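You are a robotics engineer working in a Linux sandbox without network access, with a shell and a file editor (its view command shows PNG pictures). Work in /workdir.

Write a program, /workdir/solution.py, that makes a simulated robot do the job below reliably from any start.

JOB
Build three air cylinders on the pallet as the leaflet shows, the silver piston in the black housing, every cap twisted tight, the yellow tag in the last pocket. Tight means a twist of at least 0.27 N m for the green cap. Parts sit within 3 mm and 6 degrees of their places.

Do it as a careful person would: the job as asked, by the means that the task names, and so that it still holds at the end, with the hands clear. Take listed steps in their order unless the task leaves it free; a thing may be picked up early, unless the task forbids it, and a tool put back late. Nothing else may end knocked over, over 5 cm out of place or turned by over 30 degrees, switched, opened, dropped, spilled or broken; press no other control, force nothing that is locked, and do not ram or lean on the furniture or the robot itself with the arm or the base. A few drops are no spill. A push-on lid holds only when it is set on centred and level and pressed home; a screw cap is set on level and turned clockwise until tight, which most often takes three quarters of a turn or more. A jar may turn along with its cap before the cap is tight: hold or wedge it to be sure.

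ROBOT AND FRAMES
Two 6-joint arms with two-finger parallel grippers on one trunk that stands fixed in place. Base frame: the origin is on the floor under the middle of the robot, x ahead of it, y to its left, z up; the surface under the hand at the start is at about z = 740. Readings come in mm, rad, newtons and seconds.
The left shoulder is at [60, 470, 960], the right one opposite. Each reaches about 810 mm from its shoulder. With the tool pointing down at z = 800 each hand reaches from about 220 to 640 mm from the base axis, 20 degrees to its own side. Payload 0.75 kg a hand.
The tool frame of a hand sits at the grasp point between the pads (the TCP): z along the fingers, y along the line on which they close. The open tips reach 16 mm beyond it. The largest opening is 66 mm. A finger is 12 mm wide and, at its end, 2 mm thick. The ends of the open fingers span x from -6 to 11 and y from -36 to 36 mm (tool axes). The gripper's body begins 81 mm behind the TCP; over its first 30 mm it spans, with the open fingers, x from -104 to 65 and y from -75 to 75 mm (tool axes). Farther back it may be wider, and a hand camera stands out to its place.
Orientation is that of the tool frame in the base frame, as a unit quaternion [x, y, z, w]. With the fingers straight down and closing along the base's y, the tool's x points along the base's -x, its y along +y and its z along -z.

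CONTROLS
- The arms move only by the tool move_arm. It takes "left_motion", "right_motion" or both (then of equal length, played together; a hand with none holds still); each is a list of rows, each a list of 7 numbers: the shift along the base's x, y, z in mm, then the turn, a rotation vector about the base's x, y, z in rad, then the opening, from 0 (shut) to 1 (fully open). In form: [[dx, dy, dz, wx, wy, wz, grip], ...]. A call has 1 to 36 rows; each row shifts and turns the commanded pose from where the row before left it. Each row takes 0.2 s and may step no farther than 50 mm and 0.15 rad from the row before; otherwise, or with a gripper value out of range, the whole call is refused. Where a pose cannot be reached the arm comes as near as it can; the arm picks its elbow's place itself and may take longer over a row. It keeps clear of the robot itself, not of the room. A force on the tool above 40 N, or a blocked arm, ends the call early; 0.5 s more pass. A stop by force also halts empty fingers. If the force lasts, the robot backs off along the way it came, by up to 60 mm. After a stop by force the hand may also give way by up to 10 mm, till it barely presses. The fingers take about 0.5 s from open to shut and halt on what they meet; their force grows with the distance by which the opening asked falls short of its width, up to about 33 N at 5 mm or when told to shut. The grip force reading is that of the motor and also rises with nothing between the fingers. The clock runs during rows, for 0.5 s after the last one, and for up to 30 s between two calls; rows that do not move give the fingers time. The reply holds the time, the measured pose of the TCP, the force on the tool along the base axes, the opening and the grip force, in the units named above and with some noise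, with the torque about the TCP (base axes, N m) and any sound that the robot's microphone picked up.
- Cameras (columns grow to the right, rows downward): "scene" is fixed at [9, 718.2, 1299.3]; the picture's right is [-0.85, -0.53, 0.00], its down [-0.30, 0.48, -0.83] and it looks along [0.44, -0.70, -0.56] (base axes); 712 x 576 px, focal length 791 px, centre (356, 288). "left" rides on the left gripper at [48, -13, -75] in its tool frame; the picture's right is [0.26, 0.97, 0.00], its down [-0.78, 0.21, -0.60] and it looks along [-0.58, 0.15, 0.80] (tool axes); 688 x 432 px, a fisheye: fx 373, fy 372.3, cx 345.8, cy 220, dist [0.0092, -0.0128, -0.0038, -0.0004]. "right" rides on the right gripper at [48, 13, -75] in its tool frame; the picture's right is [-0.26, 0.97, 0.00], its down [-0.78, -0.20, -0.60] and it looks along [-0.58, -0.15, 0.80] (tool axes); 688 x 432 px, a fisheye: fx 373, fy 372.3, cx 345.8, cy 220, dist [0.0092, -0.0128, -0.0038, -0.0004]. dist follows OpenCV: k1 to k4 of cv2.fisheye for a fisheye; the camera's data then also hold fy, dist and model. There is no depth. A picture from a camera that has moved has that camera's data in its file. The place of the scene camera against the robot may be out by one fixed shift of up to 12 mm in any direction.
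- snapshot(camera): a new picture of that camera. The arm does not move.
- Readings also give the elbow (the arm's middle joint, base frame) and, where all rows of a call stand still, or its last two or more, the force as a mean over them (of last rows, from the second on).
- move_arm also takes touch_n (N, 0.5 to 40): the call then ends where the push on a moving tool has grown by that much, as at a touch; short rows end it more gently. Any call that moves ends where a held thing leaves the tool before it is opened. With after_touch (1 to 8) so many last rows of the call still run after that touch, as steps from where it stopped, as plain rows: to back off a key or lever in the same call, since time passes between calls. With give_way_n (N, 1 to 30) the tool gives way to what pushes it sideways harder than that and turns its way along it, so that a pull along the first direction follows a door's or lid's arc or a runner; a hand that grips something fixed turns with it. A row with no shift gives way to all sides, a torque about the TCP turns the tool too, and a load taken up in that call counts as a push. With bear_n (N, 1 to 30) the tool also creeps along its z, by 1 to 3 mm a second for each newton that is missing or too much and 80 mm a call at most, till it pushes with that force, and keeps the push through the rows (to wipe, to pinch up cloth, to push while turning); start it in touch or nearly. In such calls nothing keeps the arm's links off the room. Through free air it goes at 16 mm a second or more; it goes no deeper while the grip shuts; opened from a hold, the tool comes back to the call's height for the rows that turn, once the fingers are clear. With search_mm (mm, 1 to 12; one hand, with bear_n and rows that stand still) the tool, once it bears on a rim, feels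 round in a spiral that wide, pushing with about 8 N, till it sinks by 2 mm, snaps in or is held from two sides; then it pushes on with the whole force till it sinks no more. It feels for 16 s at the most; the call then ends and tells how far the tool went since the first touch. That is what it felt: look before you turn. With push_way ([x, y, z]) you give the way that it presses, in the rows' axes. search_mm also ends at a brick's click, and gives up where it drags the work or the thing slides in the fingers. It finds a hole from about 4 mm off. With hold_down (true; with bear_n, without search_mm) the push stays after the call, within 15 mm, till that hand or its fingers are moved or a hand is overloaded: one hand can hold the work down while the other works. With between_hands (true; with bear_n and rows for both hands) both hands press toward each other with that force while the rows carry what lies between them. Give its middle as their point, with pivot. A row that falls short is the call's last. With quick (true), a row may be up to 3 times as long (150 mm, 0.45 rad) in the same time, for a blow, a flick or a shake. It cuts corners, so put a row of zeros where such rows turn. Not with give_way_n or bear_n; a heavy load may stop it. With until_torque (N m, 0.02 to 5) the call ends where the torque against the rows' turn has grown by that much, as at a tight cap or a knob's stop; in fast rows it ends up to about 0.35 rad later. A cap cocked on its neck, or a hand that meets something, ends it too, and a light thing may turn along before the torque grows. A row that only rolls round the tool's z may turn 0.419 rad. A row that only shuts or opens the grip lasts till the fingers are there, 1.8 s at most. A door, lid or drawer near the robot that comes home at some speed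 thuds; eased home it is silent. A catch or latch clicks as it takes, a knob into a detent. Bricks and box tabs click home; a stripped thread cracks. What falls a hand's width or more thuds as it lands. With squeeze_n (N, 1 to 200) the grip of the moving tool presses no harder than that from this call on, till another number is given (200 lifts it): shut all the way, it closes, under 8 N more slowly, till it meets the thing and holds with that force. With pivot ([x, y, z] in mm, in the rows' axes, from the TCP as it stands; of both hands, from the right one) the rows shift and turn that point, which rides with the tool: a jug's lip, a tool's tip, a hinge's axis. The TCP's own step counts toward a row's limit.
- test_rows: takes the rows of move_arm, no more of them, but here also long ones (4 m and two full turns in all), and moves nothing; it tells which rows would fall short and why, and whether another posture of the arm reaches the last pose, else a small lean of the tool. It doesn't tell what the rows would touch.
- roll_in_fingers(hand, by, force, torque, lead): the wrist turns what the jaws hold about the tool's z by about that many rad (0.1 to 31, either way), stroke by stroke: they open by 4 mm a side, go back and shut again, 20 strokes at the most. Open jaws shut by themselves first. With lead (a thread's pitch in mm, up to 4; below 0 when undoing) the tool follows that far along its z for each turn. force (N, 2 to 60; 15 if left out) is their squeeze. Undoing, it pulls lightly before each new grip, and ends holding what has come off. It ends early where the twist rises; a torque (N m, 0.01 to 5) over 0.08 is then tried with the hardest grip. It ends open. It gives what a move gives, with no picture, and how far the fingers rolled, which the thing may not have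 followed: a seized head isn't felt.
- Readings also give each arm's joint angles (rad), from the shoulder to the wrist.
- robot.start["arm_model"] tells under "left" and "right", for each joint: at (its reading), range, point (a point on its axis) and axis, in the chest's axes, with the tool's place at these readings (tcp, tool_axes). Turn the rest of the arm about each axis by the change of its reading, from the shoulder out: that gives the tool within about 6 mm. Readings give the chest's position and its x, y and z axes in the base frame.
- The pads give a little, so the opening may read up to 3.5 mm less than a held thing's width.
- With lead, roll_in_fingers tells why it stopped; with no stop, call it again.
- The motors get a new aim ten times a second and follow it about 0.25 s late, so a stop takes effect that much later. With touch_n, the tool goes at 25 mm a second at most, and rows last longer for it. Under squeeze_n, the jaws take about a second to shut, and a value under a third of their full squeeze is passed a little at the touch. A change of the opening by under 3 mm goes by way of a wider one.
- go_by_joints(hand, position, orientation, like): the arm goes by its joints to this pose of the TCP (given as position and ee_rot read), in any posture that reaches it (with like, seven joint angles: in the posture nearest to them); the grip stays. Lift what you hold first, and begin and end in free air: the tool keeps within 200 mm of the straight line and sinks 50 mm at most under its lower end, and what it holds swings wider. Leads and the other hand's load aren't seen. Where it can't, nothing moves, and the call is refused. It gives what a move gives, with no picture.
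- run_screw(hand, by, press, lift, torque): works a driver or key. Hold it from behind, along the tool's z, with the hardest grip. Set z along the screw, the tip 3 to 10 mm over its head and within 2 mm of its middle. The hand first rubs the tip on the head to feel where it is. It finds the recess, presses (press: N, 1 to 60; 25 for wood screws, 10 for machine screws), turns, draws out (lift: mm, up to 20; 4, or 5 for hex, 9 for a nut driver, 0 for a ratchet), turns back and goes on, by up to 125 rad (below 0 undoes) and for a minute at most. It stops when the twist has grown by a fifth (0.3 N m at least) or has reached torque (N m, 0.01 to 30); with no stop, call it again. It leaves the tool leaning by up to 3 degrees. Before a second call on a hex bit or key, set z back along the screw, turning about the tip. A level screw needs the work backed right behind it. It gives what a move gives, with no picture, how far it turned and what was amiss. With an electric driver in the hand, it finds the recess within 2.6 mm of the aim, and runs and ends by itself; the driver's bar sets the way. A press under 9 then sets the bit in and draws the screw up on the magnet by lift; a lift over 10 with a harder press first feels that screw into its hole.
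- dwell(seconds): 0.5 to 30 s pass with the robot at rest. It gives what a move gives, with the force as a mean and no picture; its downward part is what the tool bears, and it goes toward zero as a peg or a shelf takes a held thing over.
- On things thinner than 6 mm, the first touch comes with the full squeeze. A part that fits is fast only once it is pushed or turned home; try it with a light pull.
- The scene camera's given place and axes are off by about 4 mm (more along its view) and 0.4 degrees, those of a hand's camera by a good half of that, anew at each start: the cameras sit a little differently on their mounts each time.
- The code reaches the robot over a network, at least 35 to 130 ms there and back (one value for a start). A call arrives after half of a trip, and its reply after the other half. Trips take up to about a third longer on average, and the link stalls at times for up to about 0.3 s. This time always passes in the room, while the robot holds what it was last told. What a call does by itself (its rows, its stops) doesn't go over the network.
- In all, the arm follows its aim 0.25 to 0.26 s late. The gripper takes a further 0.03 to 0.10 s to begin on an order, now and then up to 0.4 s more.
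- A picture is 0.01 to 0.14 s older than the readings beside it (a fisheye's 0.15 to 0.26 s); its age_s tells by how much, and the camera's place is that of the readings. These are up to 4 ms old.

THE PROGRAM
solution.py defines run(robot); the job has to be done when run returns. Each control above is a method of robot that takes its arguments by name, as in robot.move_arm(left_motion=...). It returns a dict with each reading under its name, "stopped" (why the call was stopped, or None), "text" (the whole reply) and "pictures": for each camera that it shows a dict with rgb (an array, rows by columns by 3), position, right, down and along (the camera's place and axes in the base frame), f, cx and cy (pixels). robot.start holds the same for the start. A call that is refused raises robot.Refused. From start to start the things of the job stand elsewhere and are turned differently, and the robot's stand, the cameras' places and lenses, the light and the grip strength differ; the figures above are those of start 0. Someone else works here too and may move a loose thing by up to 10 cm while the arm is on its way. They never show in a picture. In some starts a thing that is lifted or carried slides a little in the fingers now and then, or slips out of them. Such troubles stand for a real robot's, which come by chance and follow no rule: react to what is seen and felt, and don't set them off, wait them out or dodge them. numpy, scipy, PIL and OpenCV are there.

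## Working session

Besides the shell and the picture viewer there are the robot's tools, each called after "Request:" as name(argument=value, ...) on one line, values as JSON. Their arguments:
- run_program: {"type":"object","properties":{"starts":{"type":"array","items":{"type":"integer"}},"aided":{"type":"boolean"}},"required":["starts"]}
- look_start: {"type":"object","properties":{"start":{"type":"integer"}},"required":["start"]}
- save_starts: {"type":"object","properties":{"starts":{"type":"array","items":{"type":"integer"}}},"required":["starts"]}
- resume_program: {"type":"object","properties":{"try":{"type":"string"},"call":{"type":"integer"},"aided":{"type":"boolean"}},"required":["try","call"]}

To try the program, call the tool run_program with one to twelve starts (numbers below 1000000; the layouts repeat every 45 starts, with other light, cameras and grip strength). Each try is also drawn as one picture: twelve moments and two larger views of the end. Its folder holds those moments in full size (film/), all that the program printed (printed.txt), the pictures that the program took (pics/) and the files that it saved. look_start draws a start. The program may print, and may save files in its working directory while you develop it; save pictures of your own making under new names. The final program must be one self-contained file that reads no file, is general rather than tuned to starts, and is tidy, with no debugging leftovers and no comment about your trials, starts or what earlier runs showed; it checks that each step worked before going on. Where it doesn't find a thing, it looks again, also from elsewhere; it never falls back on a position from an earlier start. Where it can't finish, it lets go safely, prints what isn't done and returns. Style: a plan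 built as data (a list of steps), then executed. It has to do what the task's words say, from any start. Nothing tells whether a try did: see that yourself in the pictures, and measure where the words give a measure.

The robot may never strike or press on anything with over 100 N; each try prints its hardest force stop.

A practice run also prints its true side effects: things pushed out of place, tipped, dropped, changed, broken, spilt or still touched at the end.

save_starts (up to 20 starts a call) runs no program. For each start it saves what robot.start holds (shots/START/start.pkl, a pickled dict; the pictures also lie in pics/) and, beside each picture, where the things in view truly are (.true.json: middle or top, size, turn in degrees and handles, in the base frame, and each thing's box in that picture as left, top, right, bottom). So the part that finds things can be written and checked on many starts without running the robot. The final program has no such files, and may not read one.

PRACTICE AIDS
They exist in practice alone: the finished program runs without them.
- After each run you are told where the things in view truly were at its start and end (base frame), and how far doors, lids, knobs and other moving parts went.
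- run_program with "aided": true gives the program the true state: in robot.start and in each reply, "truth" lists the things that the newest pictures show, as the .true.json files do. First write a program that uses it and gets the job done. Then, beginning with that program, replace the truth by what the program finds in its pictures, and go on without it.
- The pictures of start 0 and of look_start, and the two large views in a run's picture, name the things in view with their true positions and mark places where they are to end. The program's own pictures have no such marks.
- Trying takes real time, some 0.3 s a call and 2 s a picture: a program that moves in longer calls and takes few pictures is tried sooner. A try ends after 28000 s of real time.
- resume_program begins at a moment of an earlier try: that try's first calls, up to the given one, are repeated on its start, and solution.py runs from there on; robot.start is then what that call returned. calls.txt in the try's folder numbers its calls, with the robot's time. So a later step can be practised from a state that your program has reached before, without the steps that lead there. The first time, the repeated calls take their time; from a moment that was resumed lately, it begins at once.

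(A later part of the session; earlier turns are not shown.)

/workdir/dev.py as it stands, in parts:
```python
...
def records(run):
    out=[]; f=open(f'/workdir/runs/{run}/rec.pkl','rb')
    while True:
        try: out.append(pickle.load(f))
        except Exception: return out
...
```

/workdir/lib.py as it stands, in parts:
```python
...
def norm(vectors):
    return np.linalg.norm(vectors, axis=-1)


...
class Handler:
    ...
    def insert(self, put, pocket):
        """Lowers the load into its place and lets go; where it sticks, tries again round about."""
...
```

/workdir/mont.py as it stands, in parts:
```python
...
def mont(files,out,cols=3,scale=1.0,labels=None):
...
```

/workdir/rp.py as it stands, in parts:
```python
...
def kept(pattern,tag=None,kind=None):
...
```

```bash
cd /workdir && python - <<'E'
import dev,numpy as np
R=dev.records('038_start43')
for i in range(633,682):
    n,k,r=R[i]
    t=r.get('truth')
    s=''
    if t: s=' | '.join('%s %s y%s t%s'%(x['name'],[int(v) for v in x['centre']],x.get('yaw'),x.get('tilt')) for x in t if ('silver' in x['name'] or 'cap' in x['name'] or 'spring' in x['name'] or 'piston' in x['name']) and 'holder' not in x['name']) if n=='snapshot' else ''
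    print(i,n,list(k)[:1],r.get('right_position'),r.get('right_grip_width'),r.get('stopped'),s[:400])
print(R[637][2].get('text'))
E
```

```text
633 move_arm ['right_motion'] [396.6, -47.7, 802.6] 52.8 None 
634 move_arm ['right_motion'] [396.6, -47.8, 802.6] 52.8 None 
635 move_arm ['right_motion'] [396.2, -47.5, 802.8] 38.7 None 
636 move_arm ['right_motion'] [395.6, -48.2, 814.7] 38.7 None 
637 move_arm ['right_motion'] [346.7, -46.6, 927.2] 0.1 stopped in row 8 (right hand): the held thing left the tool; the commanded pose is now the measured one 
638 move_arm ['right_motion'] [236.9, -191.4, 931.8] 66.1 None 
639 snapshot ['camera'] None None None black piston [460, 70, 784] y-62.0 t0 | bronze spring [463, -48, 786] y171.0 t0 | bronze spring [397, -67, 790] y-87.0 t0 | silver housing [396, -65, 787] y-8.0 t0 | black piston [396, -66, 788] y-110.0 t0 | bronze spring [459, 72, 786] y-9.0 t0 | green cap [464, -48, 796] y-44.0 t0 | green cap [461, 70, 796] y-66.0 t0 | green cap [386, -20, 779] y-139.0 t180
640 move_arm ['right_motion'] [365.2, -194.7, 934.2] 66.1 None 
641 snapshot ['camera'] None None None black piston [460, 70, 784] y-62.0 t0 | bronze spring [463, -48, 786] y171.0 t0 | bronze spring [397, -67, 790] y-87.0 t0 | silver housing [396, -65, 787] y-8.0 t0 | black piston [396, -66, 788] y-110.0 t0 | bronze spring [459, 72, 786] y-9.0 t0 | green cap [464, -48, 796] y-44.0 t0 | green cap [461, 70, 796] y-66.0 t0 | green cap [386, -20, 779] y-139.0 t180
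642 move_arm ['right_motion'] [484.4, -131.9, 934.7] 66.1 None 
643 snapshot ['camera'] None None None black piston [460, 70, 784] y-62.0 t0 | bronze spring [463, -48, 786] y171.0 t0 | bronze spring [397, -67, 790] y-87.0 t0 | silver housing [396, -65, 787] y-8.0 t0 | black piston [396, -66, 788] y-110.0 t0 | bronze spring [459, 72, 786] y-9.0 t0 | green cap [464, -48, 796] y-44.0 t0 | green cap [461, 70, 796] y-66.0 t0 | green cap [386, -20, 779] y-139.0 t180
644 move_arm ['right_motion'] [382.8, -22.1, 934.9] 66.1 None 
645 snapshot ['camera'] None None None black piston [460, 70, 784] y-62.0 t0 | bronze spring [463, -48, 786] y171.0 t0 | bronze spring [397, -67, 790] y-87.0 t0 | silver housing [396, -65, 787] y-8.0 t0 | black piston [396, -66, 788] y-110.0 t0 | bronze spring [459, 72, 786] y-9.0 t0 | green cap [464, -48, 796] y-44.0 t0 | green cap [461, 70, 796] y-66.0 t0 | green cap [386, -20, 779] y-139.0 t180
646 move_arm ['right_motion'] [235.2, -31.0, 936.4] 66.1 None 
647 snapshot ['camera'] None None None black piston [460, 70, 784] y-62.0 t0 | bronze spring [463, -48, 786] y171.0 t0 | bronze spring [397, -67, 790] y-87.0 t0 | silver housing [396, -65, 787] y-8.0 t0 | black piston [396, -66, 788] y-110.0 t0 | bronze spring [459, 72, 786] y-9.0 t0 | green cap [464, -48, 796] y-44.0 t0 | green cap [461, 70, 796] y-66.0 t0 | green cap [386, -20, 779] y-139.0 t180
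648 move_arm ['right_motion'] [274.2, -401.2, 1001.0] 66.1 None 
649 move_arm ['left_motion'] [273.9, -401.4, 1000.8] 66.1 None 
650 snapshot ['camera'] None None None black piston [460, 70, 784] y-62.0 t0 | bronze spring [463, -48, 786] y171.0 t0 | bronze spring [397, -67, 790] y-87.0 t0 | silver housing [396, -65, 787] y-8.0 t0 | black piston [396, -66, 788] y-110.0 t0 | bronze spring [459, 72, 786] y-9.0 t0 | green cap [464, -48, 796] y-44.0 t0 | green cap [461, 70, 796] y-66.0 t0 | green cap [386, -20, 779] y-139.0 t180
651 move_arm ['left_motion'] [273.8, -401.5, 1000.6] 66.1 None 
652 snapshot ['camera'] None None None black piston [460, 70, 784] y-62.0 t0 | bronze spring [463, -48, 786] y171.0 t0 | bronze spring [397, -67, 790] y-87.0 t0 | silver housing [396, -65, 787] y-8.0 t0 | black piston [396, -66, 788] y-110.0 t0 | bronze spring [459, 72, 786] y-9.0 t0 | green cap [464, -48, 796] y-44.0 t0 | green cap [461, 70, 796] y-66.0 t0 | green cap [386, -20, 779] y-139.0 t180
653 move_arm ['left_motion'] [273.5, -401.6, 1000.4] 66.1 None 
654 snapshot ['camera'] None None None black piston [460, 70, 784] y-62.0 t0 | bronze spring [463, -48, 786] y171.0 t0 | bronze spring [397, -67, 790] y-87.0 t0 | silver housing [396, -65, 787] y-8.0 t0 | black piston [396, -66, 788] y-110.0 t0 | bronze spring [459, 72, 786] y-9.0 t0 | green cap [464, -48, 796] y-44.0 t0 | green cap [461, 70, 796] y-66.0 t0 | green cap [386, -20, 779] y-139.0 t180
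655 move_arm ['left_motion'] [273.5, -401.7, 1000.3] 66.1 None 
656 snapshot ['camera'] None None None black piston [460, 70, 784] y-62.0 t0 | bronze spring [463, -48, 786] y171.0 t0 | bronze spring [397, -67, 790] y-87.0 t0 | silver housing [396, -65, 787] y-8.0 t0 | black piston [396, -66, 788] y-110.0 t0 | bronze spring [459, 72, 786] y-9.0 t0 | green cap [464, -48, 796] y-44.0 t0 | green cap [461, 70, 796] y-66.0 t0 | green cap [386, -20, 779] y-139.0 t180
657 move_arm ['left_motion'] [273.4, -401.8, 1000.3] 66.1 None 
658 snapshot ['camera'] None None None black piston [460, 70, 784] y-62.0 t0 | bronze spring [463, -48, 786] y171.0 t0 | bronze spring [397, -67, 790] y-87.0 t0 | silver housing [396, -65, 787] y-8.0 t0 | black piston [396, -66, 788] y-110.0 t0 | bronze spring [459, 72, 786] y-9.0 t0 | green cap [464, -48, 796] y-44.0 t0 | green cap [461, 70, 796] y-66.0 t0 | green cap [386, -20, 779] y-139.0 t180
659 move_arm ['left_motion'] [273.3, -401.9, 1000.2] 66.1 None 
660 move_arm ['right_motion'] [257.4, -230.5, 937.4] 66.1 None 
661 snapshot ['camera'] None None None black piston [460, 70, 784] y-62.0 t0 | bronze spring [463, -48, 786] y171.0 t0 | bronze spring [397, -67, 790] y-87.0 t0 | silver housing [396, -65, 787] y-8.0 t0 | black piston [396, -66, 788] y-110.0 t0 | bronze spring [459, 72, 786] y-9.0 t0 | green cap [464, -48, 796] y-44.0 t0 | green cap [461, 70, 796] y-66.0 t0 | green cap [386, -20, 779] y-139.0 t180
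662 move_arm ['right_motion'] [384.3, -230.2, 936.3] 66.1 None 
663 snapshot ['camera'] None None None black piston [460, 70, 784] y-62.0 t0 | bronze spring [463, -48, 786] y171.0 t0 | bronze spring [397, -67, 790] y-87.0 t0 | silver housing [396, -65, 787] y-8.0 t0 | black piston [396, -66, 788] y-110.0 t0 | bronze spring [459, 72, 786] y-9.0 t0 | green cap [464, -48, 796] y-44.0 t0 | green cap [461, 70, 796] y-66.0 t0 | green cap [386, -20, 779] y-139.0 t180
664 move_arm ['right_motion'] [500.3, -171.1, 936.5] 66.1 None 
665 snapshot ['camera'] None None None black piston [460, 70, 784] y-62.0 t0 | bronze spring [463, -48, 786] y171.0 t0 | bronze spring [397, -67, 790] y-87.0 t0 | silver housing [396, -65, 787] y-8.0 t0 | black piston [396, -66, 788] y-110.0 t0 | bronze spring [459, 72, 786] y-9.0 t0 | green cap [464, -48, 796] y-44.0 t0 | green cap [461, 70, 796] y-66.0 t0 | green cap [386, -20, 779] y-139.0 t180
666 move_arm ['right_motion'] [401.0, -57.0, 934.9] 66.1 None 
667 snapshot ['camera'] None None None black piston [460, 70, 784] y-62.0 t0 | bronze spring [463, -48, 786] y171.0 t0 | bronze spring [397, -67, 790] y-87.0 t0 | silver housing [396, -65, 787] y-8.0 t0 | black piston [396, -66, 788] y-110.0 t0 | bronze spring [459, 72, 786] y-9.0 t0 | green cap [464, -48, 796] y-44.0 t0 | green cap [461, 70, 796] y-66.0 t0 | green cap [386, -20, 779] y-139.0 t180
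668 move_arm ['right_motion'] [253.6, -68.2, 936.5] 66.1 None 
669 snapshot ['camera'] None None None black piston [460, 70, 784] y-62.0 t0 | bronze spring [463, -48, 786] y171.0 t0 | bronze spring [397, -67, 790] y-87.0 t0 | silver housing [396, -65, 787] y-8.0 t0 | black piston [396, -66, 788] y-110.0 t0 | bronze spring [459, 72, 786] y-9.0 t0 | green cap [464, -48, 796] y-44.0 t0 | green cap [461, 70, 796] y-66.0 t0 | green cap [386, -20, 779] y-139.0 t180
670 move_arm ['right_motion'] [273.8, -400.5, 1000.0] 66.1 None 
671 move_arm ['left_motion'] [273.7, -401.0, 999.6] 66.1 None 
672 snapshot ['camera'] None None None black piston [460, 70, 784] y-62.0 t0 | bronze spring [463, -48, 786] y171.0 t0 | bronze spring [397, -67, 790] y-87.0 t0 | silver housing [396, -65, 787] y-8.0 t0 | black piston [396, -66, 788] y-110.0 t0 | bronze spring [459, 72, 786] y-9.0 t0 | green cap [464, -48, 796] y-44.0 t0 | green cap [461, 70, 796] y-66.0 t0 | green cap [386, -20, 779] y-139.0 t180
673 move_arm ['left_motion'] [273.5, -401.1, 999.5] 66.1 None 
674 snapshot ['camera'] None None None black piston [460, 70, 784] y-62.0 t0 | bronze spring [463, -48, 786] y171.0 t0 | bronze spring [397, -67, 790] y-87.0 t0 | silver housing [396, -65, 787] y-8.0 t0 | black piston [396, -66, 788] y-110.0 t0 | bronze spring [459, 72, 786] y-9.0 t0 | green cap [464, -48, 796] y-44.0 t0 | green cap [461, 70, 796] y-66.0 t0 | green cap [386, -20, 779] y-139.0 t180
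675 move_arm ['left_motion'] [273.4, -401.2, 999.4] 66.1 None 
676 snapshot ['camera'] None None None black piston [460, 70, 784] y-62.0 t0 | bronze spring [463, -48, 786] y171.0 t0 | bronze spring [397, -67, 790] y-87.0 t0 | silver housing [396, -65, 787] y-8.0 t0 | black piston [396, -66, 788] y-110.0 t0 | bronze spring [459, 72, 786] y-9.0 t0 | green cap [464, -48, 796] y-44.0 t0 | green cap [461, 70, 796] y-66.0 t0 | green cap [386, -20, 779] y-139.0 t180
677 move_arm ['left_motion'] [273.3, -401.3, 999.3] 66.1 None 
678 snapshot ['camera'] None None None black piston [460, 70, 784] y-62.0 t0 | bronze spring [463, -48, 786] y171.0 t0 | bronze spring [397, -67, 790] y-87.0 t0 | silver housing [396, -65, 787] y-8.0 t0 | black piston [396, -66, 788] y-110.0 t0 | bronze spring [459, 72, 786] y-9.0 t0 | green cap [464, -48, 796] y-44.0 t0 | green cap [461, 70, 796] y-66.0 t0 | green cap [386, -20, 779] y-139.0 t180
679 move_arm ['left_motion'] [273.3, -401.4, 999.3] 66.1 None 
680 snapshot ['camera'] None None None black piston [460, 70, 784] y-62.0 t0 | bronze spring [463, -48, 786] y171.0 t0 | bronze spring [397, -67, 790] y-87.0 t0 | silver housing [396, -65, 787] y-8.0 t0 | black piston [396, -66, 788] y-110.0 t0 | bronze spring [459, 72, 786] y-9.0 t0 | green cap [464, -48, 796] y-44.0 t0 | green cap [461, 70, 796] y-66.0 t0 | green cap [386, -20, 779] y-139.0 t180
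681 move_arm ['left_motion'] [273.2, -401.5, 999.4] 66.1 None 
time: 1040.2
left_position: [265.5, 401.0, 997.6]
left_ee_rot: [0.116, 0.993, -0.006, -0.009]
left_force: [1.9, -1.7, 0.6]
left_moment: [0.02, 0.08, -0.06]
left_grip_width: 66.0
left_finger_force: 0.0
left_joint angles: [0.309, -0.442, 0.0, 2.213, 0.016, 1.386, 0.075]
left_elbow: [-12.9, 493.0, 1257.6]
right_position: [346.7, -46.6, 927.2]
right_ee_rot: [0.058, 0.998, -0.011, 0.013]
right_force: [-6.9, -9.5, -0.9]
right_moment: [0.07, 0.0, 0.0]
right_grip_width: 0.1
right_finger_force: 23.3
right_joint angles: [0.988, 0.59, 0.0, 1.145, -0.033, 1.412, 1.108]
right_elbow: [179.6, -287.5, 1176.7]
right joints allow a turn about the tool's z of: [1.92, -4.014]
chest position: [0.1, 0.1, 960.0]
chest axes: [[1.0, 0.0, 0.0], [0.0, 1.0, 0.0], [0.0, 0.0, 1.0]]
stopped in row 8 (right hand): the held thing left the tool; the commanded pose is now the measured one
```

```bash
cd /workdir && grep -l "left the tool\|does not hold" runs/*/log.txt; grep -B8 -A12 "left the tool" runs/037_start16/log.txt | cut -c1-200; python - <<'E'
import glob,re,numpy as np
for f in sorted(glob.glob('/workdir/runs/03[3-8]_*/log.txt')):
    for l in open(f):
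        if l.startswith('  held'):
            m=re.findall(r'\[([^\]]*)\]',l)
            v=np.array(m[0].split(),float)
            if np.linalg.norm(v[:3])>3 or np.linalg.norm(v[3:5])>4: print(f.split('/')[-2],l.strip()[:150])
E
```

```text
runs/035_start2/log.txt
runs/037_start16/log.txt
runs/038_start43/log.txt
790 plan cylinder 0.3 left [-120.    0. -120.    0.] None
 sight cylinder 0.67 (array([356.28,  96.93, 785.4 ]), array([ 1.62, -2.44,  0.  ]), 0) black piston [353, 97, 784] y-122.0 t0 | bronze spring [355, 97, 786] y80.0 t0 | silver housing [353, 98, 783] y
  capped 0.70 70 76 [ 0.02  1.43  2.68  0.56 -4.78 -0.  ] THETA -1 dz 16 tilt 0 4 housing yaw 159.0
  refine 70 76 [-0.5   1.37  2.66  0.    0.    0.  ] [355.78  98.3  788.06]
  capped 0.68 72 76 [ 0.43 -0.12  0.36  0.12 -4.65 -0.  ] THETA -1 dz 16 tilt 0 4 housing yaw 159.0
  refine 72 76 [-0.08 -0.13  0.34  0.    0.    0.  ] [355.7   98.17 788.4 ]
796  pick error [ 0.41 -0.29  0.86] opening 56.0
797  shut 38.8 [ 3.82 -0.01 33.75]
799 SETBACK the left arm was stopped: stopped in row 8 (left hand): the held thing left the tool; the commanded pose is now the measured one
loose 
  cylinder [357.    99.11 789.4 ] tilt 0 0.87
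821 plan cylinder 0.3 left [-0.  0. -0.  0.] None
 sight cylinder 0.73 (array([357.  ,  97.49, 789.4 ]), array([ 0.  , -1.62,  0.  ]), 0) black piston [354, 98, 784] y-128.0 t0 | bronze spring [353, 98, 786] y82.0 t0 | silver housing [354, 98, 783] y
  capped 0.74 76 76 [ 0.55  0.34 -0.76 -3.88 -2.33  0.  ] THETA -1 dz 16 tilt 0 5 housing yaw 155.0
  refine 76 76 [ 0.3   0.76 -0.78  0.    0.    0.  ] [357.3   98.25 788.62]
  capped 0.73 76 76 [ 0.42 -0.52  0.12 -3.48 -2.85  0.  ] THETA -1 dz 16 tilt 0 5 housing yaw 155.0
  refine 76 76 [ 0.11 -0.14  0.1   0.    0.    0.  ] [357.41  98.11 788.72]
828  pick error [ 0.16 -0.65  0.49] opening 54.5
829  shut 38.9 [ 3.95  0.1  33.27]
835  side 29 38 [-0.55  1.   -2.72 -0.09 -0.29 -0.  ]
837  side 28 38 [ 0.1  -0.16  0.1  -0.17 -0.23 -0.  ]
033_start2 held spring 47 91 [ 0.07 -0.1  -0.08  6.33 -0.11 11.34] [12.86 -0.11 26.64]
033_start2 held green cap 52 54 [0.24 0.18 0.11 0.   4.57 0.  ] [ 7.66  0.33 20.77]
035_start2 held spring 49 91 [ 0.16  0.05 -0.43  5.32 -0.13  9.1 ] [12.88 -0.19 27.23]
035_start9 held spring 22 72 [ -0.35  -0.09   0.63  -5.86   0.33 -12.82] [11.68  0.61 24.16]
035_start9 held spring 24 71 [  0.07   0.12  -0.03  -6.17   0.87 -14.3 ] [11.75  0.74 24.13]
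035_start9 held spring 33 85 [-0.17 -0.44  0.04  4.7  -0.02  8.93] [12.4  -0.46 26.12]
036_start1 held spring 0.36 36 59 [ 1.61 -0.06 -0.28  9.19  1.07 51.03] [ 8.12  0.04 28.24]
036_start1 held spring 0.40 46 63 [  -0.46   -0.3     0.08  -18.37   -0.11 -108.82] [ 7.01 -0.28 27.96]
036_start1 held spring 0.16 36 62 [ -0.66  -0.32  -0.05 -24.72   1.24   0.13] [11.16 -0.24  9.55]
036_start1 held spring 0.06 27 51 [  0.19   0.31  -0.17 -13.7    1.15  -8.24] [10.54  0.28 15.74]
036_start11 held spring 0.45 56 96 [ -0.72  -0.     0.37 -21.89  -0.1  -38.07] [10.96  0.01 24.89]
036_start11 held spring 0.39 53 95 [-0.37 -0.4   0.16  4.5  -1.76  6.49] [12.21 -0.48 27.  ]
036_start13 held spring 0.39 27 78 [  -0.96   -0.56    0.33  -40.54    0.42 -109.52] [ 9.47 -0.64 27.38]
036_start2 held spring 0.50 48 92 [ 0.63  0.08 -0.38 32.09 -0.52 53.63] [13.47  0.04 24.79]
036_start2 held spring 0.50 52 84 [-0.01 -0.1   1.1  30.91 -1.54 53.05] [13.46 -0.06 25.89]
036_start2 held spring 0.52 49 91 [ -0.54  -0.05   0.59 -28.95   0.39 -49.42] [12.92 -0.11 26.48]
036_start2 held spring 0.40 52 88 [ 0.4   0.1   0.35 26.86  0.16 46.96] [13.32 -0.01 26.83]
036_start2 held spring 0.42 40 46 [ -0.03  -0.38  -0.02 -20.95  -0.98  58.72] [-2.98 -0.4  28.02]
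036_start3 held spring 0.42 39 79 [ -0.69  -0.38   0.2  -33.28   1.16 -91.96] [ 9.84 -0.49 27.56]
036_start3 held spring 0.49 54 92 [ -1.14  -0.33   0.35 -32.75  -0.15 -91.59] [10.83 -0.37 28.53]
036_start4 held silver piston 0.38 54 88 [ 2.9   0.31 -2.46  0.01  2.93  0.25] [17.78  0.36 19.13]
036_start4 held spring 0.31 23 32 [ -0.63   0.36  -0.12 -25.02   1.35 115.56] [-0.66  0.41 27.64]
036_start4 held spring 0.45 43 64 [ 0.22  0.33 -0.08 11.06  1.43 64.73] [ 6.41  0.5  28.08]
036_start4 held spring 0.46 57 88 [-0.19  0.05  0.09 -5.38 -0.33 -8.85] [12.06  0.05 25.92]
036_start5 held spring 0.38 44 96 [ 1.1  -0.3  -1.03 23.62  0.21 27.69] [15.17 -0.34 23.38]
036_start5 held spring 0.29 15 26 [ -1.69  -0.76  -0.99 -38.1   -1.38  46.86] [ 9.22 -0.51  5.77]
036_start6 held spring 0.44 41 78 [ -0.69  -0.58   0.21 -15.7   -0.27 -45.2 ] [ 8.2  -0.64 26.48]
036_start6 held cylinder 0.26 29 49 [ 2.62 -1.16  1.31  0.71  2.81 -0.12] [10.85 -1.08 34.53]
036_start7 held black piston 0.27 9 23 [ 3.97 -1.83 -1.57  0.03  0.03 -0.01] [10.59 -1.58 29.06]
036_start7 held black piston 0.27 10 27 [ 3.21 -1.47 -1.22  0.11  0.11 -0.02] [13.8  -3.05 27.84]
036_start7 held black piston 0.17 20 20 [-6.34  3.16  1.11 -0.06  0.21  0.01] [ 7.45  0.11 28.95]
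036_start7 held spring 0.33 23 29 [  -0.28    0.44   -0.06   23.13   -1.31 -115.17] [-0.19  0.42 25.82]
036_start7 held spring 0.41 30 34 [ -0.23  -0.23  -0.05 -23.14  -1.15 121.45] [ 0.58 -0.24 27.94]
036_start7 held spring 0.37 28 30 [ -0.02  -0.37  -0.   -11.02  -1.6   60.31] [-0.08 -0.39 26.43]
036_start7 held spring 0.37 25 32 [ -0.47  -0.05   0.22 -13.89  -2.8   63.61] [-0.55 -0.44 26.66]
036_start7 held spring 0.37 14 30 [  0.43   0.5   -1.38  12.96   0.8  -56.34] [-0.13  0.06 25.27]
036_start7 held spring 0.36 16 30 [ -0.25  -0.35   1.13  13.59   0.83 -57.23] [-0.38 -0.29 26.4 ]
036_start7 held spring 0.40 30 36 [  0.53  -0.28   0.09 -21.98  -1.49 116.5 ] [ 0.21 -0.3  28.44]
036_start7 held spring 0.39 13 31 [ -0.71  -0.97  -0.22  12.63  -1.42 -59.38] [-0.22 -0.6  27.9 ]
036_start7 held spring 0.43 21 34 [  0.13   0.7   -0.33 -13.9   -0.8   60.98] [-0.09  0.11 27.57]
036_start7 held spring 0.39 20 35 [ -0.13  -0.37   0.04  13.87  -0.05 -56.07] [-0.23 -0.26 27.61]
036_start7 held spring 0.41 24 30 [ -0.4   -0.33  -0.08 -11.41  -1.44  62.8 ] [ 0.25 -0.37 26.66]
036_start7 held spring 0.35 23 32 [ -0.4    0.1   -0.72 -12.77  -2.92  59.74] [-0.15 -0.26 25.94]
036_start7 held spring 0.39 19 29 [ -0.13  -0.31  -0.31  14.57   0.86 -57.76] [-0.28 -0.57 25.64]
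036_start7 held spring 0.37 13 30 [  0.44  -0.35  -0.3  -13.35  -1.84  57.79] [ 0.16 -0.92 25.33]
036_start7 held spring 0.32 17 32 [  0.11   1.     0.03  11.45   2.59 -53.65] [ 0.27  0.08 25.36]
036_start7 held spring 0.29 15 31 [  0.55  -2.04   0.5  -13.22  -1.21  59.01] [ 0.82 -1.96 25.86]
036_start7 held spring 0.35 26 34 [ -0.84   0.19  -0.16 -15.6   -4.02  56.44] [-0.99 -0.27 25.04]
036_start8 held black piston 0.23 9 16 [ 2.47 -2.1  -2.58  0.03  0.02 -0.  ] [ 4.14 -2.14 27.76]
036_start8 held black piston 0.13 10 22 [ 3.05 -3.31 -0.13  0.09  0.1   0.  ] [ 7.08 -4.95 27.34]
036_start8 held black piston 0.39 16 16 [-4.11  5.83  0.07 -0.04 -0.07  0.  ] [ 3.83 -0.2  27.64]
036_start8 held spring 0.43 30 33 [ -0.12   0.11  -0.01 -22.6    0.73 119.51] [ 0.64  0.22 27.77]
036_start9 held black piston 0.30 12 35 [ 4.57 -1.68 -1.56 -0.25  0.32  0.1 ] [17.64 -3.5  27.31]
036_start9 held black piston 0.17 15 35 [ 5.21 -1.87 -1.72 -0.76  0.25  0.29] [22.24 -5.67 26.84]
036_start9 held black piston 0.12 15 39 [ 3.49 -0.98 -1.33  0.31  0.5  -0.12] [25.73 -6.65 25.52]
036_start9 held black piston 0.21 15 33 [ 5.71  0.06 -0.32 -0.01  0.09  0.01] [18.06  0.14 29.51]
036_start9 held black piston 0.14 16 39 [ 3.63  3.2   0.16  0.49 -0.64 -0.19] [23.14  1.8  29.16]
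036_start9 held black piston 0.24 14 30 [ 5.22 -0.55 -1.29 -0.17  0.25  0.07] [17.5  -1.7  28.53]
036_start9 held black piston 0.27 15 37 [ 3.63 -1.3  -0.33 -0.03  0.07  0.01] [21.13 -3.   28.21]
036_start9 held black piston 0.12 13 39 [ 3.58 -2.56 -1.57  0.65 -0.18 -0.25] [24.71 -5.56 26.63]
036_start9 held black piston 0.22 13 33 [ 5.33  2.3  -0.85  0.42  0.11 -0.16] [16.23  2.41 29.44]
036_start9 held black piston 0.36 20 24 [-5.5  -2.22  1.95 -0.03  0.21  0.01] [10.73  0.19 31.39]
036_start9 held spring 0.42 41 47 [ -0.68   0.2   -0.23 -20.43  -0.44  52.88] [-1.83  0.2  27.62]
036_start9 held spring 0.33 41 66 [-0.26 -0.21  0.04  4.83 -0.78 14.17] [ 8.15 -0.26 25.03]
036_start9 held spring 0.38 37 42 [ -0.35  -0.54  -0.1  -41.43  -1.72 109.19] [-3.82 -0.51 27.25]
036_start9 held spring 0.43 42 48 [ -0.38   0.05  -0.14  23.16   1.61 -58.48] [-2.15 -0.57 26.57]
036_start9 held spring 0.39 35 50 [  0.15  -0.66   0.05 -42.82  -4.36 109.59] [-3.67 -0.79 28.42]
036_start9 held spring 0.39 35 44 [  0.01  -0.39  -0.   -64.15  -2.9  166.85] [-2.22 -0.45 25.42]
037_start10 held spring 0.44 40 76 [  -0.78    0.3     0.29  -38.24    1.86 -101.94] [ 8.85  0.17 25.07]
037_start10 held spring 0.33 13 27 [ -1.07  -0.02  -0.91  88.68  -1.82 -74.9 ] [11.12 -0.19  5.51]
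037_start10 held spring 0.41 45 73 [  -0.55    0.08    0.09  -18.08    0.07 -106.16] [ 5.64  0.05 25.99]
037_start12 held spring 0.42 44 65 [  -0.28   -0.17    0.02  -29.41   -1.24 -173.43] [ 6.32 -0.12 26.71]
037_start12 held spring 0.39 37 75 [ -0.39  -0.18   0.08 -13.79  -1.18 -40.32] [ 7.16 -0.1  25.91]
037_start14 held spring 0.44 46 82 [ 0.09 -0.19 -0.08  4.39 -0.57 12.46] [10.44 -0.1  26.32]
037_start14 held spring 0.41 47 80 [ -0.27  -0.23   0.11 -19.49   0.14 -33.67] [12.24 -0.42 25.38]
037_start15 held spring 0.34 21 32 [ -0.31   0.03  -0.07 -22.58  -0.52 117.79] [ 0.5   0.06 28.16]
037_start15 held spring 0.53 58 85 [ -0.48   0.01   0.14 -19.25   0.04 -52.27] [ 9.48  0.02 29.27]
037_start16 held spring 0.50 51 84 [  0.09  -0.3   -0.09 -19.39  -0.18 -34.23] [13.72 -0.34 26.36]
037_start16 held spring 0.30 37 69 [ -0.46   1.84   0.01  -0.84 119.7   -1.19] [ 3.17 -6.66 11.88]
037_start16 held spring 0.08 34 54 [ 0.51  0.07 -0.39  6.31  0.26  4.83] [-2.82  0.17  7.62]
037_start17 held spring 0.41 21 34 [  0.06  -0.39  -0.   -22.48  -2.53 115.08] [ 0.9  -0.39 28.96]
037_start17 held spring 0.36 48 80 [ -1.38  -0.35   0.49 -15.72  -1.33 -44.38] [ 9.57 -0.25 27.96]
037_start18 held spring 0.40 41 78 [ -2.14  -0.56   0.71 -33.18  -0.73 -95.22] [ 7.32 -0.54 28.37]
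037_start7 held spring 0.31 25 32 [ -0.01   0.33  -0.01 -11.94  -0.78  55.79] [ 0.42  0.41 28.54]
037_start7 held spring 0.39 28 34 [ -0.19  -0.24  -0.04 -12.49  -1.21  64.88] [-0.35 -0.24 26.42]
037_start9 held spring 0.41 43 49 [ -0.28   0.4   -0.09 -20.87  -0.12  52.4 ] [-2.23  0.4  26.27]
037_start9 held spring 0.43 33 44 [ -0.51  -0.4   -0.2  -19.17  -1.35  54.87] [-2.39 -0.38 27.9 ]
038_start14 held spring 0.45 45 86 [ -0.58  -0.18   0.18 -13.42  -0.65 -36.39] [ 9.91 -0.1  27.17]
038_start19 held silver piston 0.18 11 39 [-3.99  0.07  0.02 -0.1  -0.03  2.34] [ -1.66 -10.12  13.46]
038_start19 held spring 0.50 60 112 [-0.66 -0.02  0.53 24.47  0.34 28.35] [14.96  0.03 25.64]
038_start20 held spring 0.46 44 83 [ 0.33  0.   -0.14 16.93 -0.63 47.03] [11.11 -0.03 28.92]
038_start20 held spring 0.51 50 86 [ -0.33   0.28   0.11  -5.09  -0.   -11.59] [10.94  0.18 28.13]
038_start20 held spring 0.51 54 95 [  0.01  -0.17  -0.02 -25.23  -1.02 -42.34] [14.28 -0.06 26.99]
038_start21 held spring 0.47 53 94 [-0.81 -0.54  0.45  6.98 -0.94 11.49] [11.74 -0.51 26.28]
038_start21 held spring 0.50 41 55 [  -0.59   -0.      0.09  -28.24    0.36 -167.73] [ 7.   -0.02 28.26]
038_start21 held spring 0.45 53 100 [ -0.45  -0.26   0.31 -20.59  -0.42 -24.17] [14.89 -0.25 25.55]
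038_start22 held spring 0.46 49 92 [-0.52 -0.17  0.28 12.52 -1.39 21.16] [12.36 -0.22 26.05]
038_start22 held spring 0.48 27 43 [ -0.42  -0.43  -0.07 -11.2   -2.21  63.23] [ 1.82 -0.38 29.31]
038_start22 held spring 0.45 45 88 [ -0.77  -0.49   0.26 -34.53  -1.93 -94.56] [ 8.67 -0.36 28.61]
038_start23 held spring 0.33 28 37 [ -1.01   0.39  -0.17 -13.12  -1.56  59.24] [-1.21  0.42 27.34]
038_start24 held spring 0.40 40 53 [ -0.27   0.8   -0.09 -21.3   -0.1   51.24] [-3.12  0.82 27.79]
038_start24 held spring 0.48 56 98 [ 0.31 -0.43 -0.19 10.81 -1.52 17.77] [13.59 -0.39 28.24]
038_start24 held spring 0.45 33 75 [ -0.24  -0.15   0.06 -16.84  -0.92 -47.31] [ 8.45 -0.09 26.09]
038_start28 held red housing 0.52 128 169 [-1.22  0.03  3.34  0.74 -1.35  0.13] [-3.25  0.11 35.06]
038_start28 held spring 0.41 44 62 [ -0.55  -0.19   0.07 -11.05  -0.36 -60.97] [ 5.98 -0.14 26.59]
038_start28 held spring 0.50 34 41 [  -0.44   -0.29   -0.07   22.73   -1.27 -119.27] [ 1.75 -0.28 28.89]
038_start30 held spring 0.39 37 69 [ -0.43   0.31   0.13 -18.41  -0.89 -49.95] [ 7.81  0.33 25.34]
038_start30 held spring 0.44 31 55 [  0.08   0.22  -0.02  20.22   1.74 116.17] [ 7.54  0.33 27.08]
038_start30 held spring 0.38 48 71 [  0.21   0.21  -0.05 -12.76  -0.49 -64.3 ] [ 7.33  0.32 27.84]
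038_start43 held spring 0.36 54 98 [ -0.67   0.75   0.52 -28.64   1.09 -34.69] [12.84  0.63 25.86]
038_start44 held black piston 0.34 27 32 [ 3.13  0.04 -2.7  -0.29 -2.18 -0.83] [17.78  0.13 18.11]
038_start44 held spring 0.38 32 53 [ -0.75   0.17   0.12  23.14   0.11 123.45] [ 4.97  0.18 27.14]
038_start44 held spring 0.43 38 57 [ -0.3   -0.08   0.02  22.4   -0.67 129.47] [ 8.   -0.1  29.22]
```

```bash
cd /workdir && grep -B6 -A3 "left the tool\|does not hold" runs/035_start2/log.txt | cut -c1-160 | head -40; python - <<'E'
import dev,numpy as np
for run,ii in (('038_start43',(636,637)),('037_start16',(798,799))):
    R=dev.records(run)
    for i in ii:
        n,k,r=R[i]; a=[x for x in k if 'motion' in x][0]; s=a.split('_')[0]
        print(run,i,r['time'],r[s+'_position'],r[s+'_finger_force'],r[s+'_force']); print(np.array(k[a])[:10,:6].round(2))
E
```

```text
665  side 28 38 [-0.42 -0.36  0.74  0.23 -0.6   0.  ]
666  side error [ 0.01  0.09 -0.06]
667  side error [ 0.16 -0.12 -0.01]
673  cylinder 46 76 [ 0.98 -0.75  0.65  0.16 -0.01 -0.  ] black piston [343, -48, 912] y-9.0 t3 | bronze spring [341, -48, 914] y65.0 t3 | silver housing [343, 
678  cylinder 43 76 [-0.2  -0.31  0.34  0.26 -0.07 -0.  ] black piston [343, -49, 913] y-9.0 t3 | bronze spring [341, -48, 915] y65.0 t3 | silver housing [343, 
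678  regrip error [ 0.57  0.51 -0.02]
679 SETBACK the right hand does not hold the cylinder
loose
loose
loose
038_start43 636 1038.0 [395.6, -48.2, 814.7] 29.8 [1.8, 2.6, -6.4]
[[ 1.19  2.27  9.84  0.01 -0.01 -0.  ]
 [-0.11 -0.16  4.69 -0.   -0.   -0.  ]
 [ 0.17  0.22  5.16  0.   -0.   -0.  ]
 [-0.11 -0.17  4.7  -0.   -0.   -0.  ]]
038_start43 637 1040.2 [346.7, -46.6, 927.2] 23.3 [-6.9, -9.5, -0.9]
[[ -0.68  -0.59  -2.23  -0.     0.    -0.  ]
 [ -0.6   -0.77  20.65   0.     0.     0.  ]
 [ -0.68  -0.73  20.64   0.     0.     0.  ]
 [-19.98  -0.92  20.53  -0.     0.01  -0.13]
 [-18.    -0.23  23.58   0.01   0.    -0.13]
 [-12.78  -1.16  16.05   0.01   0.    -0.09]
 [ -5.47  -0.77   6.76   0.     0.    -0.04]
 [  0.     0.     0.     0.     0.     0.  ]]
037_start16 798 1084.6 [352.2, 90.6, 818.9] 23.5 [1.3, -2.3, -6.5]
[[ 1.99 -2.13  7.73 -0.01 -0.01  0.  ]
 [-0.08  0.17  4.7   0.   -0.    0.  ]
 [ 0.38 -0.44  5.31 -0.   -0.    0.  ]
 [-0.08  0.17  4.7   0.   -0.    0.  ]]
037_start16 799 1086.7 [351.4, 83.7, 864.7] 18.9 [1.8, -3.8, 0.7]
[[-0.39 -0.02 -0.66  0.    0.   -0.  ]
 [-0.47  0.62 18.09 -0.    0.   -0.  ]
 [-0.56  0.57 18.08 -0.    0.   -0.  ]
 [-1.24  1.36 -9.95  0.02  0.01  0.  ]
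 [-0.22 -2.98  4.38 -0.    0.    0.13]
 [-0.29 -2.93  4.41 -0.    0.    0.13]
 [-0.35 -2.87  4.44 -0.    0.    0.13]
 [-0.42 -2.81  4.47 -0.    0.    0.13]
 [-0.48 -2.75  4.5  -0.    0.    0.13]
 [-0.55 -2.69  4.53 -0.    0.    0.13]]
```

```bash
cd /workdir && cat t12.py; cat t5.py; cat t7.py | head -50; python - <<'E'
import sys; sys.path.insert(0,'/workdir')
from rp import *
vs=[v for v in kept('038_start34',['sight'],['black piston']) if v.n>150][:4]
mont([v.rgb[...,::-1].copy() for v in vs],'v/a.png',2)
E
```

```text
from rp import *
import lib,sys,pickle,os
def surveyed(run):
    """the bench after the survey of this run, cached"""
    f='v/b_%s.pkl'%run
    if not os.path.exists(f):
        def carry_out(self,step): lib.B=self; raise dev.End()
        Builder.carry_out=carry_out
        replay(run); b=lib.B.bench
        pickle.dump(dict(leaflet=b.leaflet,holders=[vars(h) for h in b.holders],cloth=[vars(h) for h in b.cloth],area=b.area,state=b.calibration.state,errors=[a.errors for a in b.arms],loose=[(p.kind.name,p.frame,p.level) for p in b.loose]),open(f,'wb'))
    d=pickle.load(open(f,'rb')); b=Builder(dev.Rec(None,(run,0),save=False)).bench
    b.leaflet,b.area,b.calibration.state=d['leaflet'],d['area'],d['state']; b.holders=[Block(**h) for h in d['holders']]; b.cloth=[Block(**h) for h in d['cloth']]
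    for a,e in zip(b.arms,d['errors']): a.errors=e
    b.loose=[Part(KIND[k],fr,l) for k,fr,l in d['loose']]; return b
if __name__=='__main__':
    b=surveyed('037_start19')
    from t6 import plot
    from t7 import why,hl
    b.loose=[q for q in b.loose if 'housing' not in q.kind.name and abs(q.middle[0]-325)>3]
    for k,ks in CYLINDERS.items(): b.filled[k]=list(ks[:1])
    p=[p for p in b.loose if p.kind is SILVER_PISTON][0]
    cv2.imwrite('v/a.png',cv2.resize(plot(b,p.middle),None,fx=2,fy=2))
    pl=Planner(b,p,'back right')
    print(pl.next_move().cost,[(s,round(o,1)) for s,_,o in pl.spots])
    for g in pl.lying_grasps(p.frame,p.level,LYING_LEANS,p.kind.lying_grips):
        if g.least<np.inf: print(g.arm.name[0],g.width,hl(g.tool),'%.1f %.1f'%(g.least,g.cost),why(b,g))
from off import *
from truth import truth,start
import time,sys
dev.log=lambda *a:0
def hl(t): return '%d/%d'%tuple(np.round(np.array(heading_and_lean(t))/DEG))
def true_bench(s):
    T=truth(s); b=Bench(Fake(start(s)),ALL); p=[t for t in T if 'pallet' in t['name']][0]
    b.calibration.set_pallet(pose(p['centre'],rot_z(p['yaw']*DEG)),1,.01)
    for t in T:
        c=np.array(t['centre'])
        if 'holder' in t['name']: b.holders.append(Block(c[:2],HOLDER_TOP,half=np.array(t['size'][:2])/2+1,yaw=t['yaw']*DEG))
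        if t['name'] in KINDS:
            k=KINDS[t['name']]; lev=761 if k is CAP else 754 if c[2]>757 else 740
            ax=rot_z((t['yaw']+20*(k is CAP))*DEG) if t['tilt']<45 else rot_z(t['yaw']*DEG)@rot_y(k.lying_tilt)
            b.loose.append(Part(k,k.resting(ax,c,lev),lev))
    f='v/bench_028_start%d.pkl'%s
    if os.path.exists(f): b.leaflet,b.holders,b.cloth=pickle.load(open(f,'rb'))
    else:
        x=max([p['centre'][0]+165]+[q.middle[0]+q.kind.radius+25 for q in b.loose]+[h.centre[0]+max(h.half)*abs(np.sin(h.yaw))+10 for h in b.holders])
        b.leaflet=pose([x,p['centre'][1],TABLE],rot_y(LEAFLET_LEAN-np.pi/2)@rot_z(-np.pi/2))
    b.area = ConvexHull([part.middle[:2] for part in b.loose]+ list(carry(b.pallet, ring(100, 0))[:, :2])).equations
    b.ledges={p:(1,0.3) for p in POCKETS}
    return b
if __name__=='__main__':
  for s in eval(sys.argv[1]):
    b=true_bench(s); t0=time.time(); out=[]; n=0
    for step in PLAN:
        kind,pocket=step.kind,step.pocket
        if step.action!='fit':
            inside,b.filled[pocket]=b.filled[pocket],[]
            m=Planner(b,Part(CYLINDER,pose(b.pocket(pocket)-4*UP),771),pocket).next_move(); b.filled[pocket]=inside
            if m.cost>6: out.append('cyl %.0f'%m.cost)
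            continue
        pl=min((Planner(b,p,pocket) for p in b.loose if p.kind is kind),key=lambda p:p.next_move(False).cost); p=pl.part
        for leg in range(4):
            m=pl.next_move()
            if m.cost==np.inf: out.append('%s%s NONE %s'%(kind.name,'' if p.upright else '(L)',p.middle.round())); break
            n+=m.spot is not None
            if m.pick.cost+m.put.cost>10: out.append('%s%s %.0f+%.0f %s %s>%s%s'%(kind.name,'' if p.upright else '(L)',m.pick.cost,m.put.cost,m.pick.arm.name[0],hl(m.pick.tool),hl(m.put.tool),'' if m.spot is None else '*'))
            if m.spot is None: break
            fr=m.put.tool@inverse(m.pick.tool)@p.frame
            p.frame=kind.resting(rot_z(yaw_of(fr)),m.spot,TABLE) if kind.off_upright(fr)<45*DEG else fr; p.level=TABLE; pl=Planner(b,p,pocket)
        b.loose.remove(p); b.filled[pocket].append(kind)
    print(s,'%.0fs relays %d'%(time.time()-t0,n),'; '.join(out),flush=True)
from t5 import *; import lib
def why(b,g):
    out=[]
    for tool in([g.tool,shifted(g.tool,g.drift)]):
        local=hand_points(g.arm.side,round(g.opening)); P=carry(tool,local); al=np.minimum(0.05*(TIP[2]-local[:,2]),5)
        D=np.c_[distances(P,g.blocks),np.maximum((P-b.leaflet[:3,3])@b.leaflet[:3,2],P[:,2]-LEAFLET_TOP)-4,np.where(TIP[2]-local[:,2]>35,P[:,2]-740,99)]-al[:,None]
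        i,j=np.unravel_index(D.argmin(),D.shape); out.append((round(D.min(),1),local[i].round().tolist(),['leaf','table'][j-len(g.blocks)] if j>=len(g.blocks) else g.blocks[j][[0,1,6]].round().tolist()))
    return min(out)
if __name__=='__main__':
    b=true_bench(44); p=min(b.loose,key=lambda p:norm(p.middle[:2]-[463,-155]))
    b.loose=[q for q in b.loose if 'housing' not in q.kind.name]
    for k,ks in CYLINDERS.items(): b.filled[k]=list(ks[:1])
    pl=Planner(b,p,'back left')
    for spot,_,on in pl.spots:
        best=[]
        for h in range(0,360,30):
            fr=p.kind.resting(rot_z(h*DEG)@rot_y(p.kind.lying_tilt),spot,TABLE)
            for g in pl.lying_grasps(fr,TABLE,np.array([50,40,-40])*DEG,p.kind.lying_grips[:1]):
                if g.least<np.inf: best.append((round(g.cost,1),g.arm.name[0],hl(g.tool),why(b,g)))
        print(spot,'%.1f'%on,[min([x for x in best if x[2].endswith('/'+l)],default=None) for l in('50','40','-40')])
```

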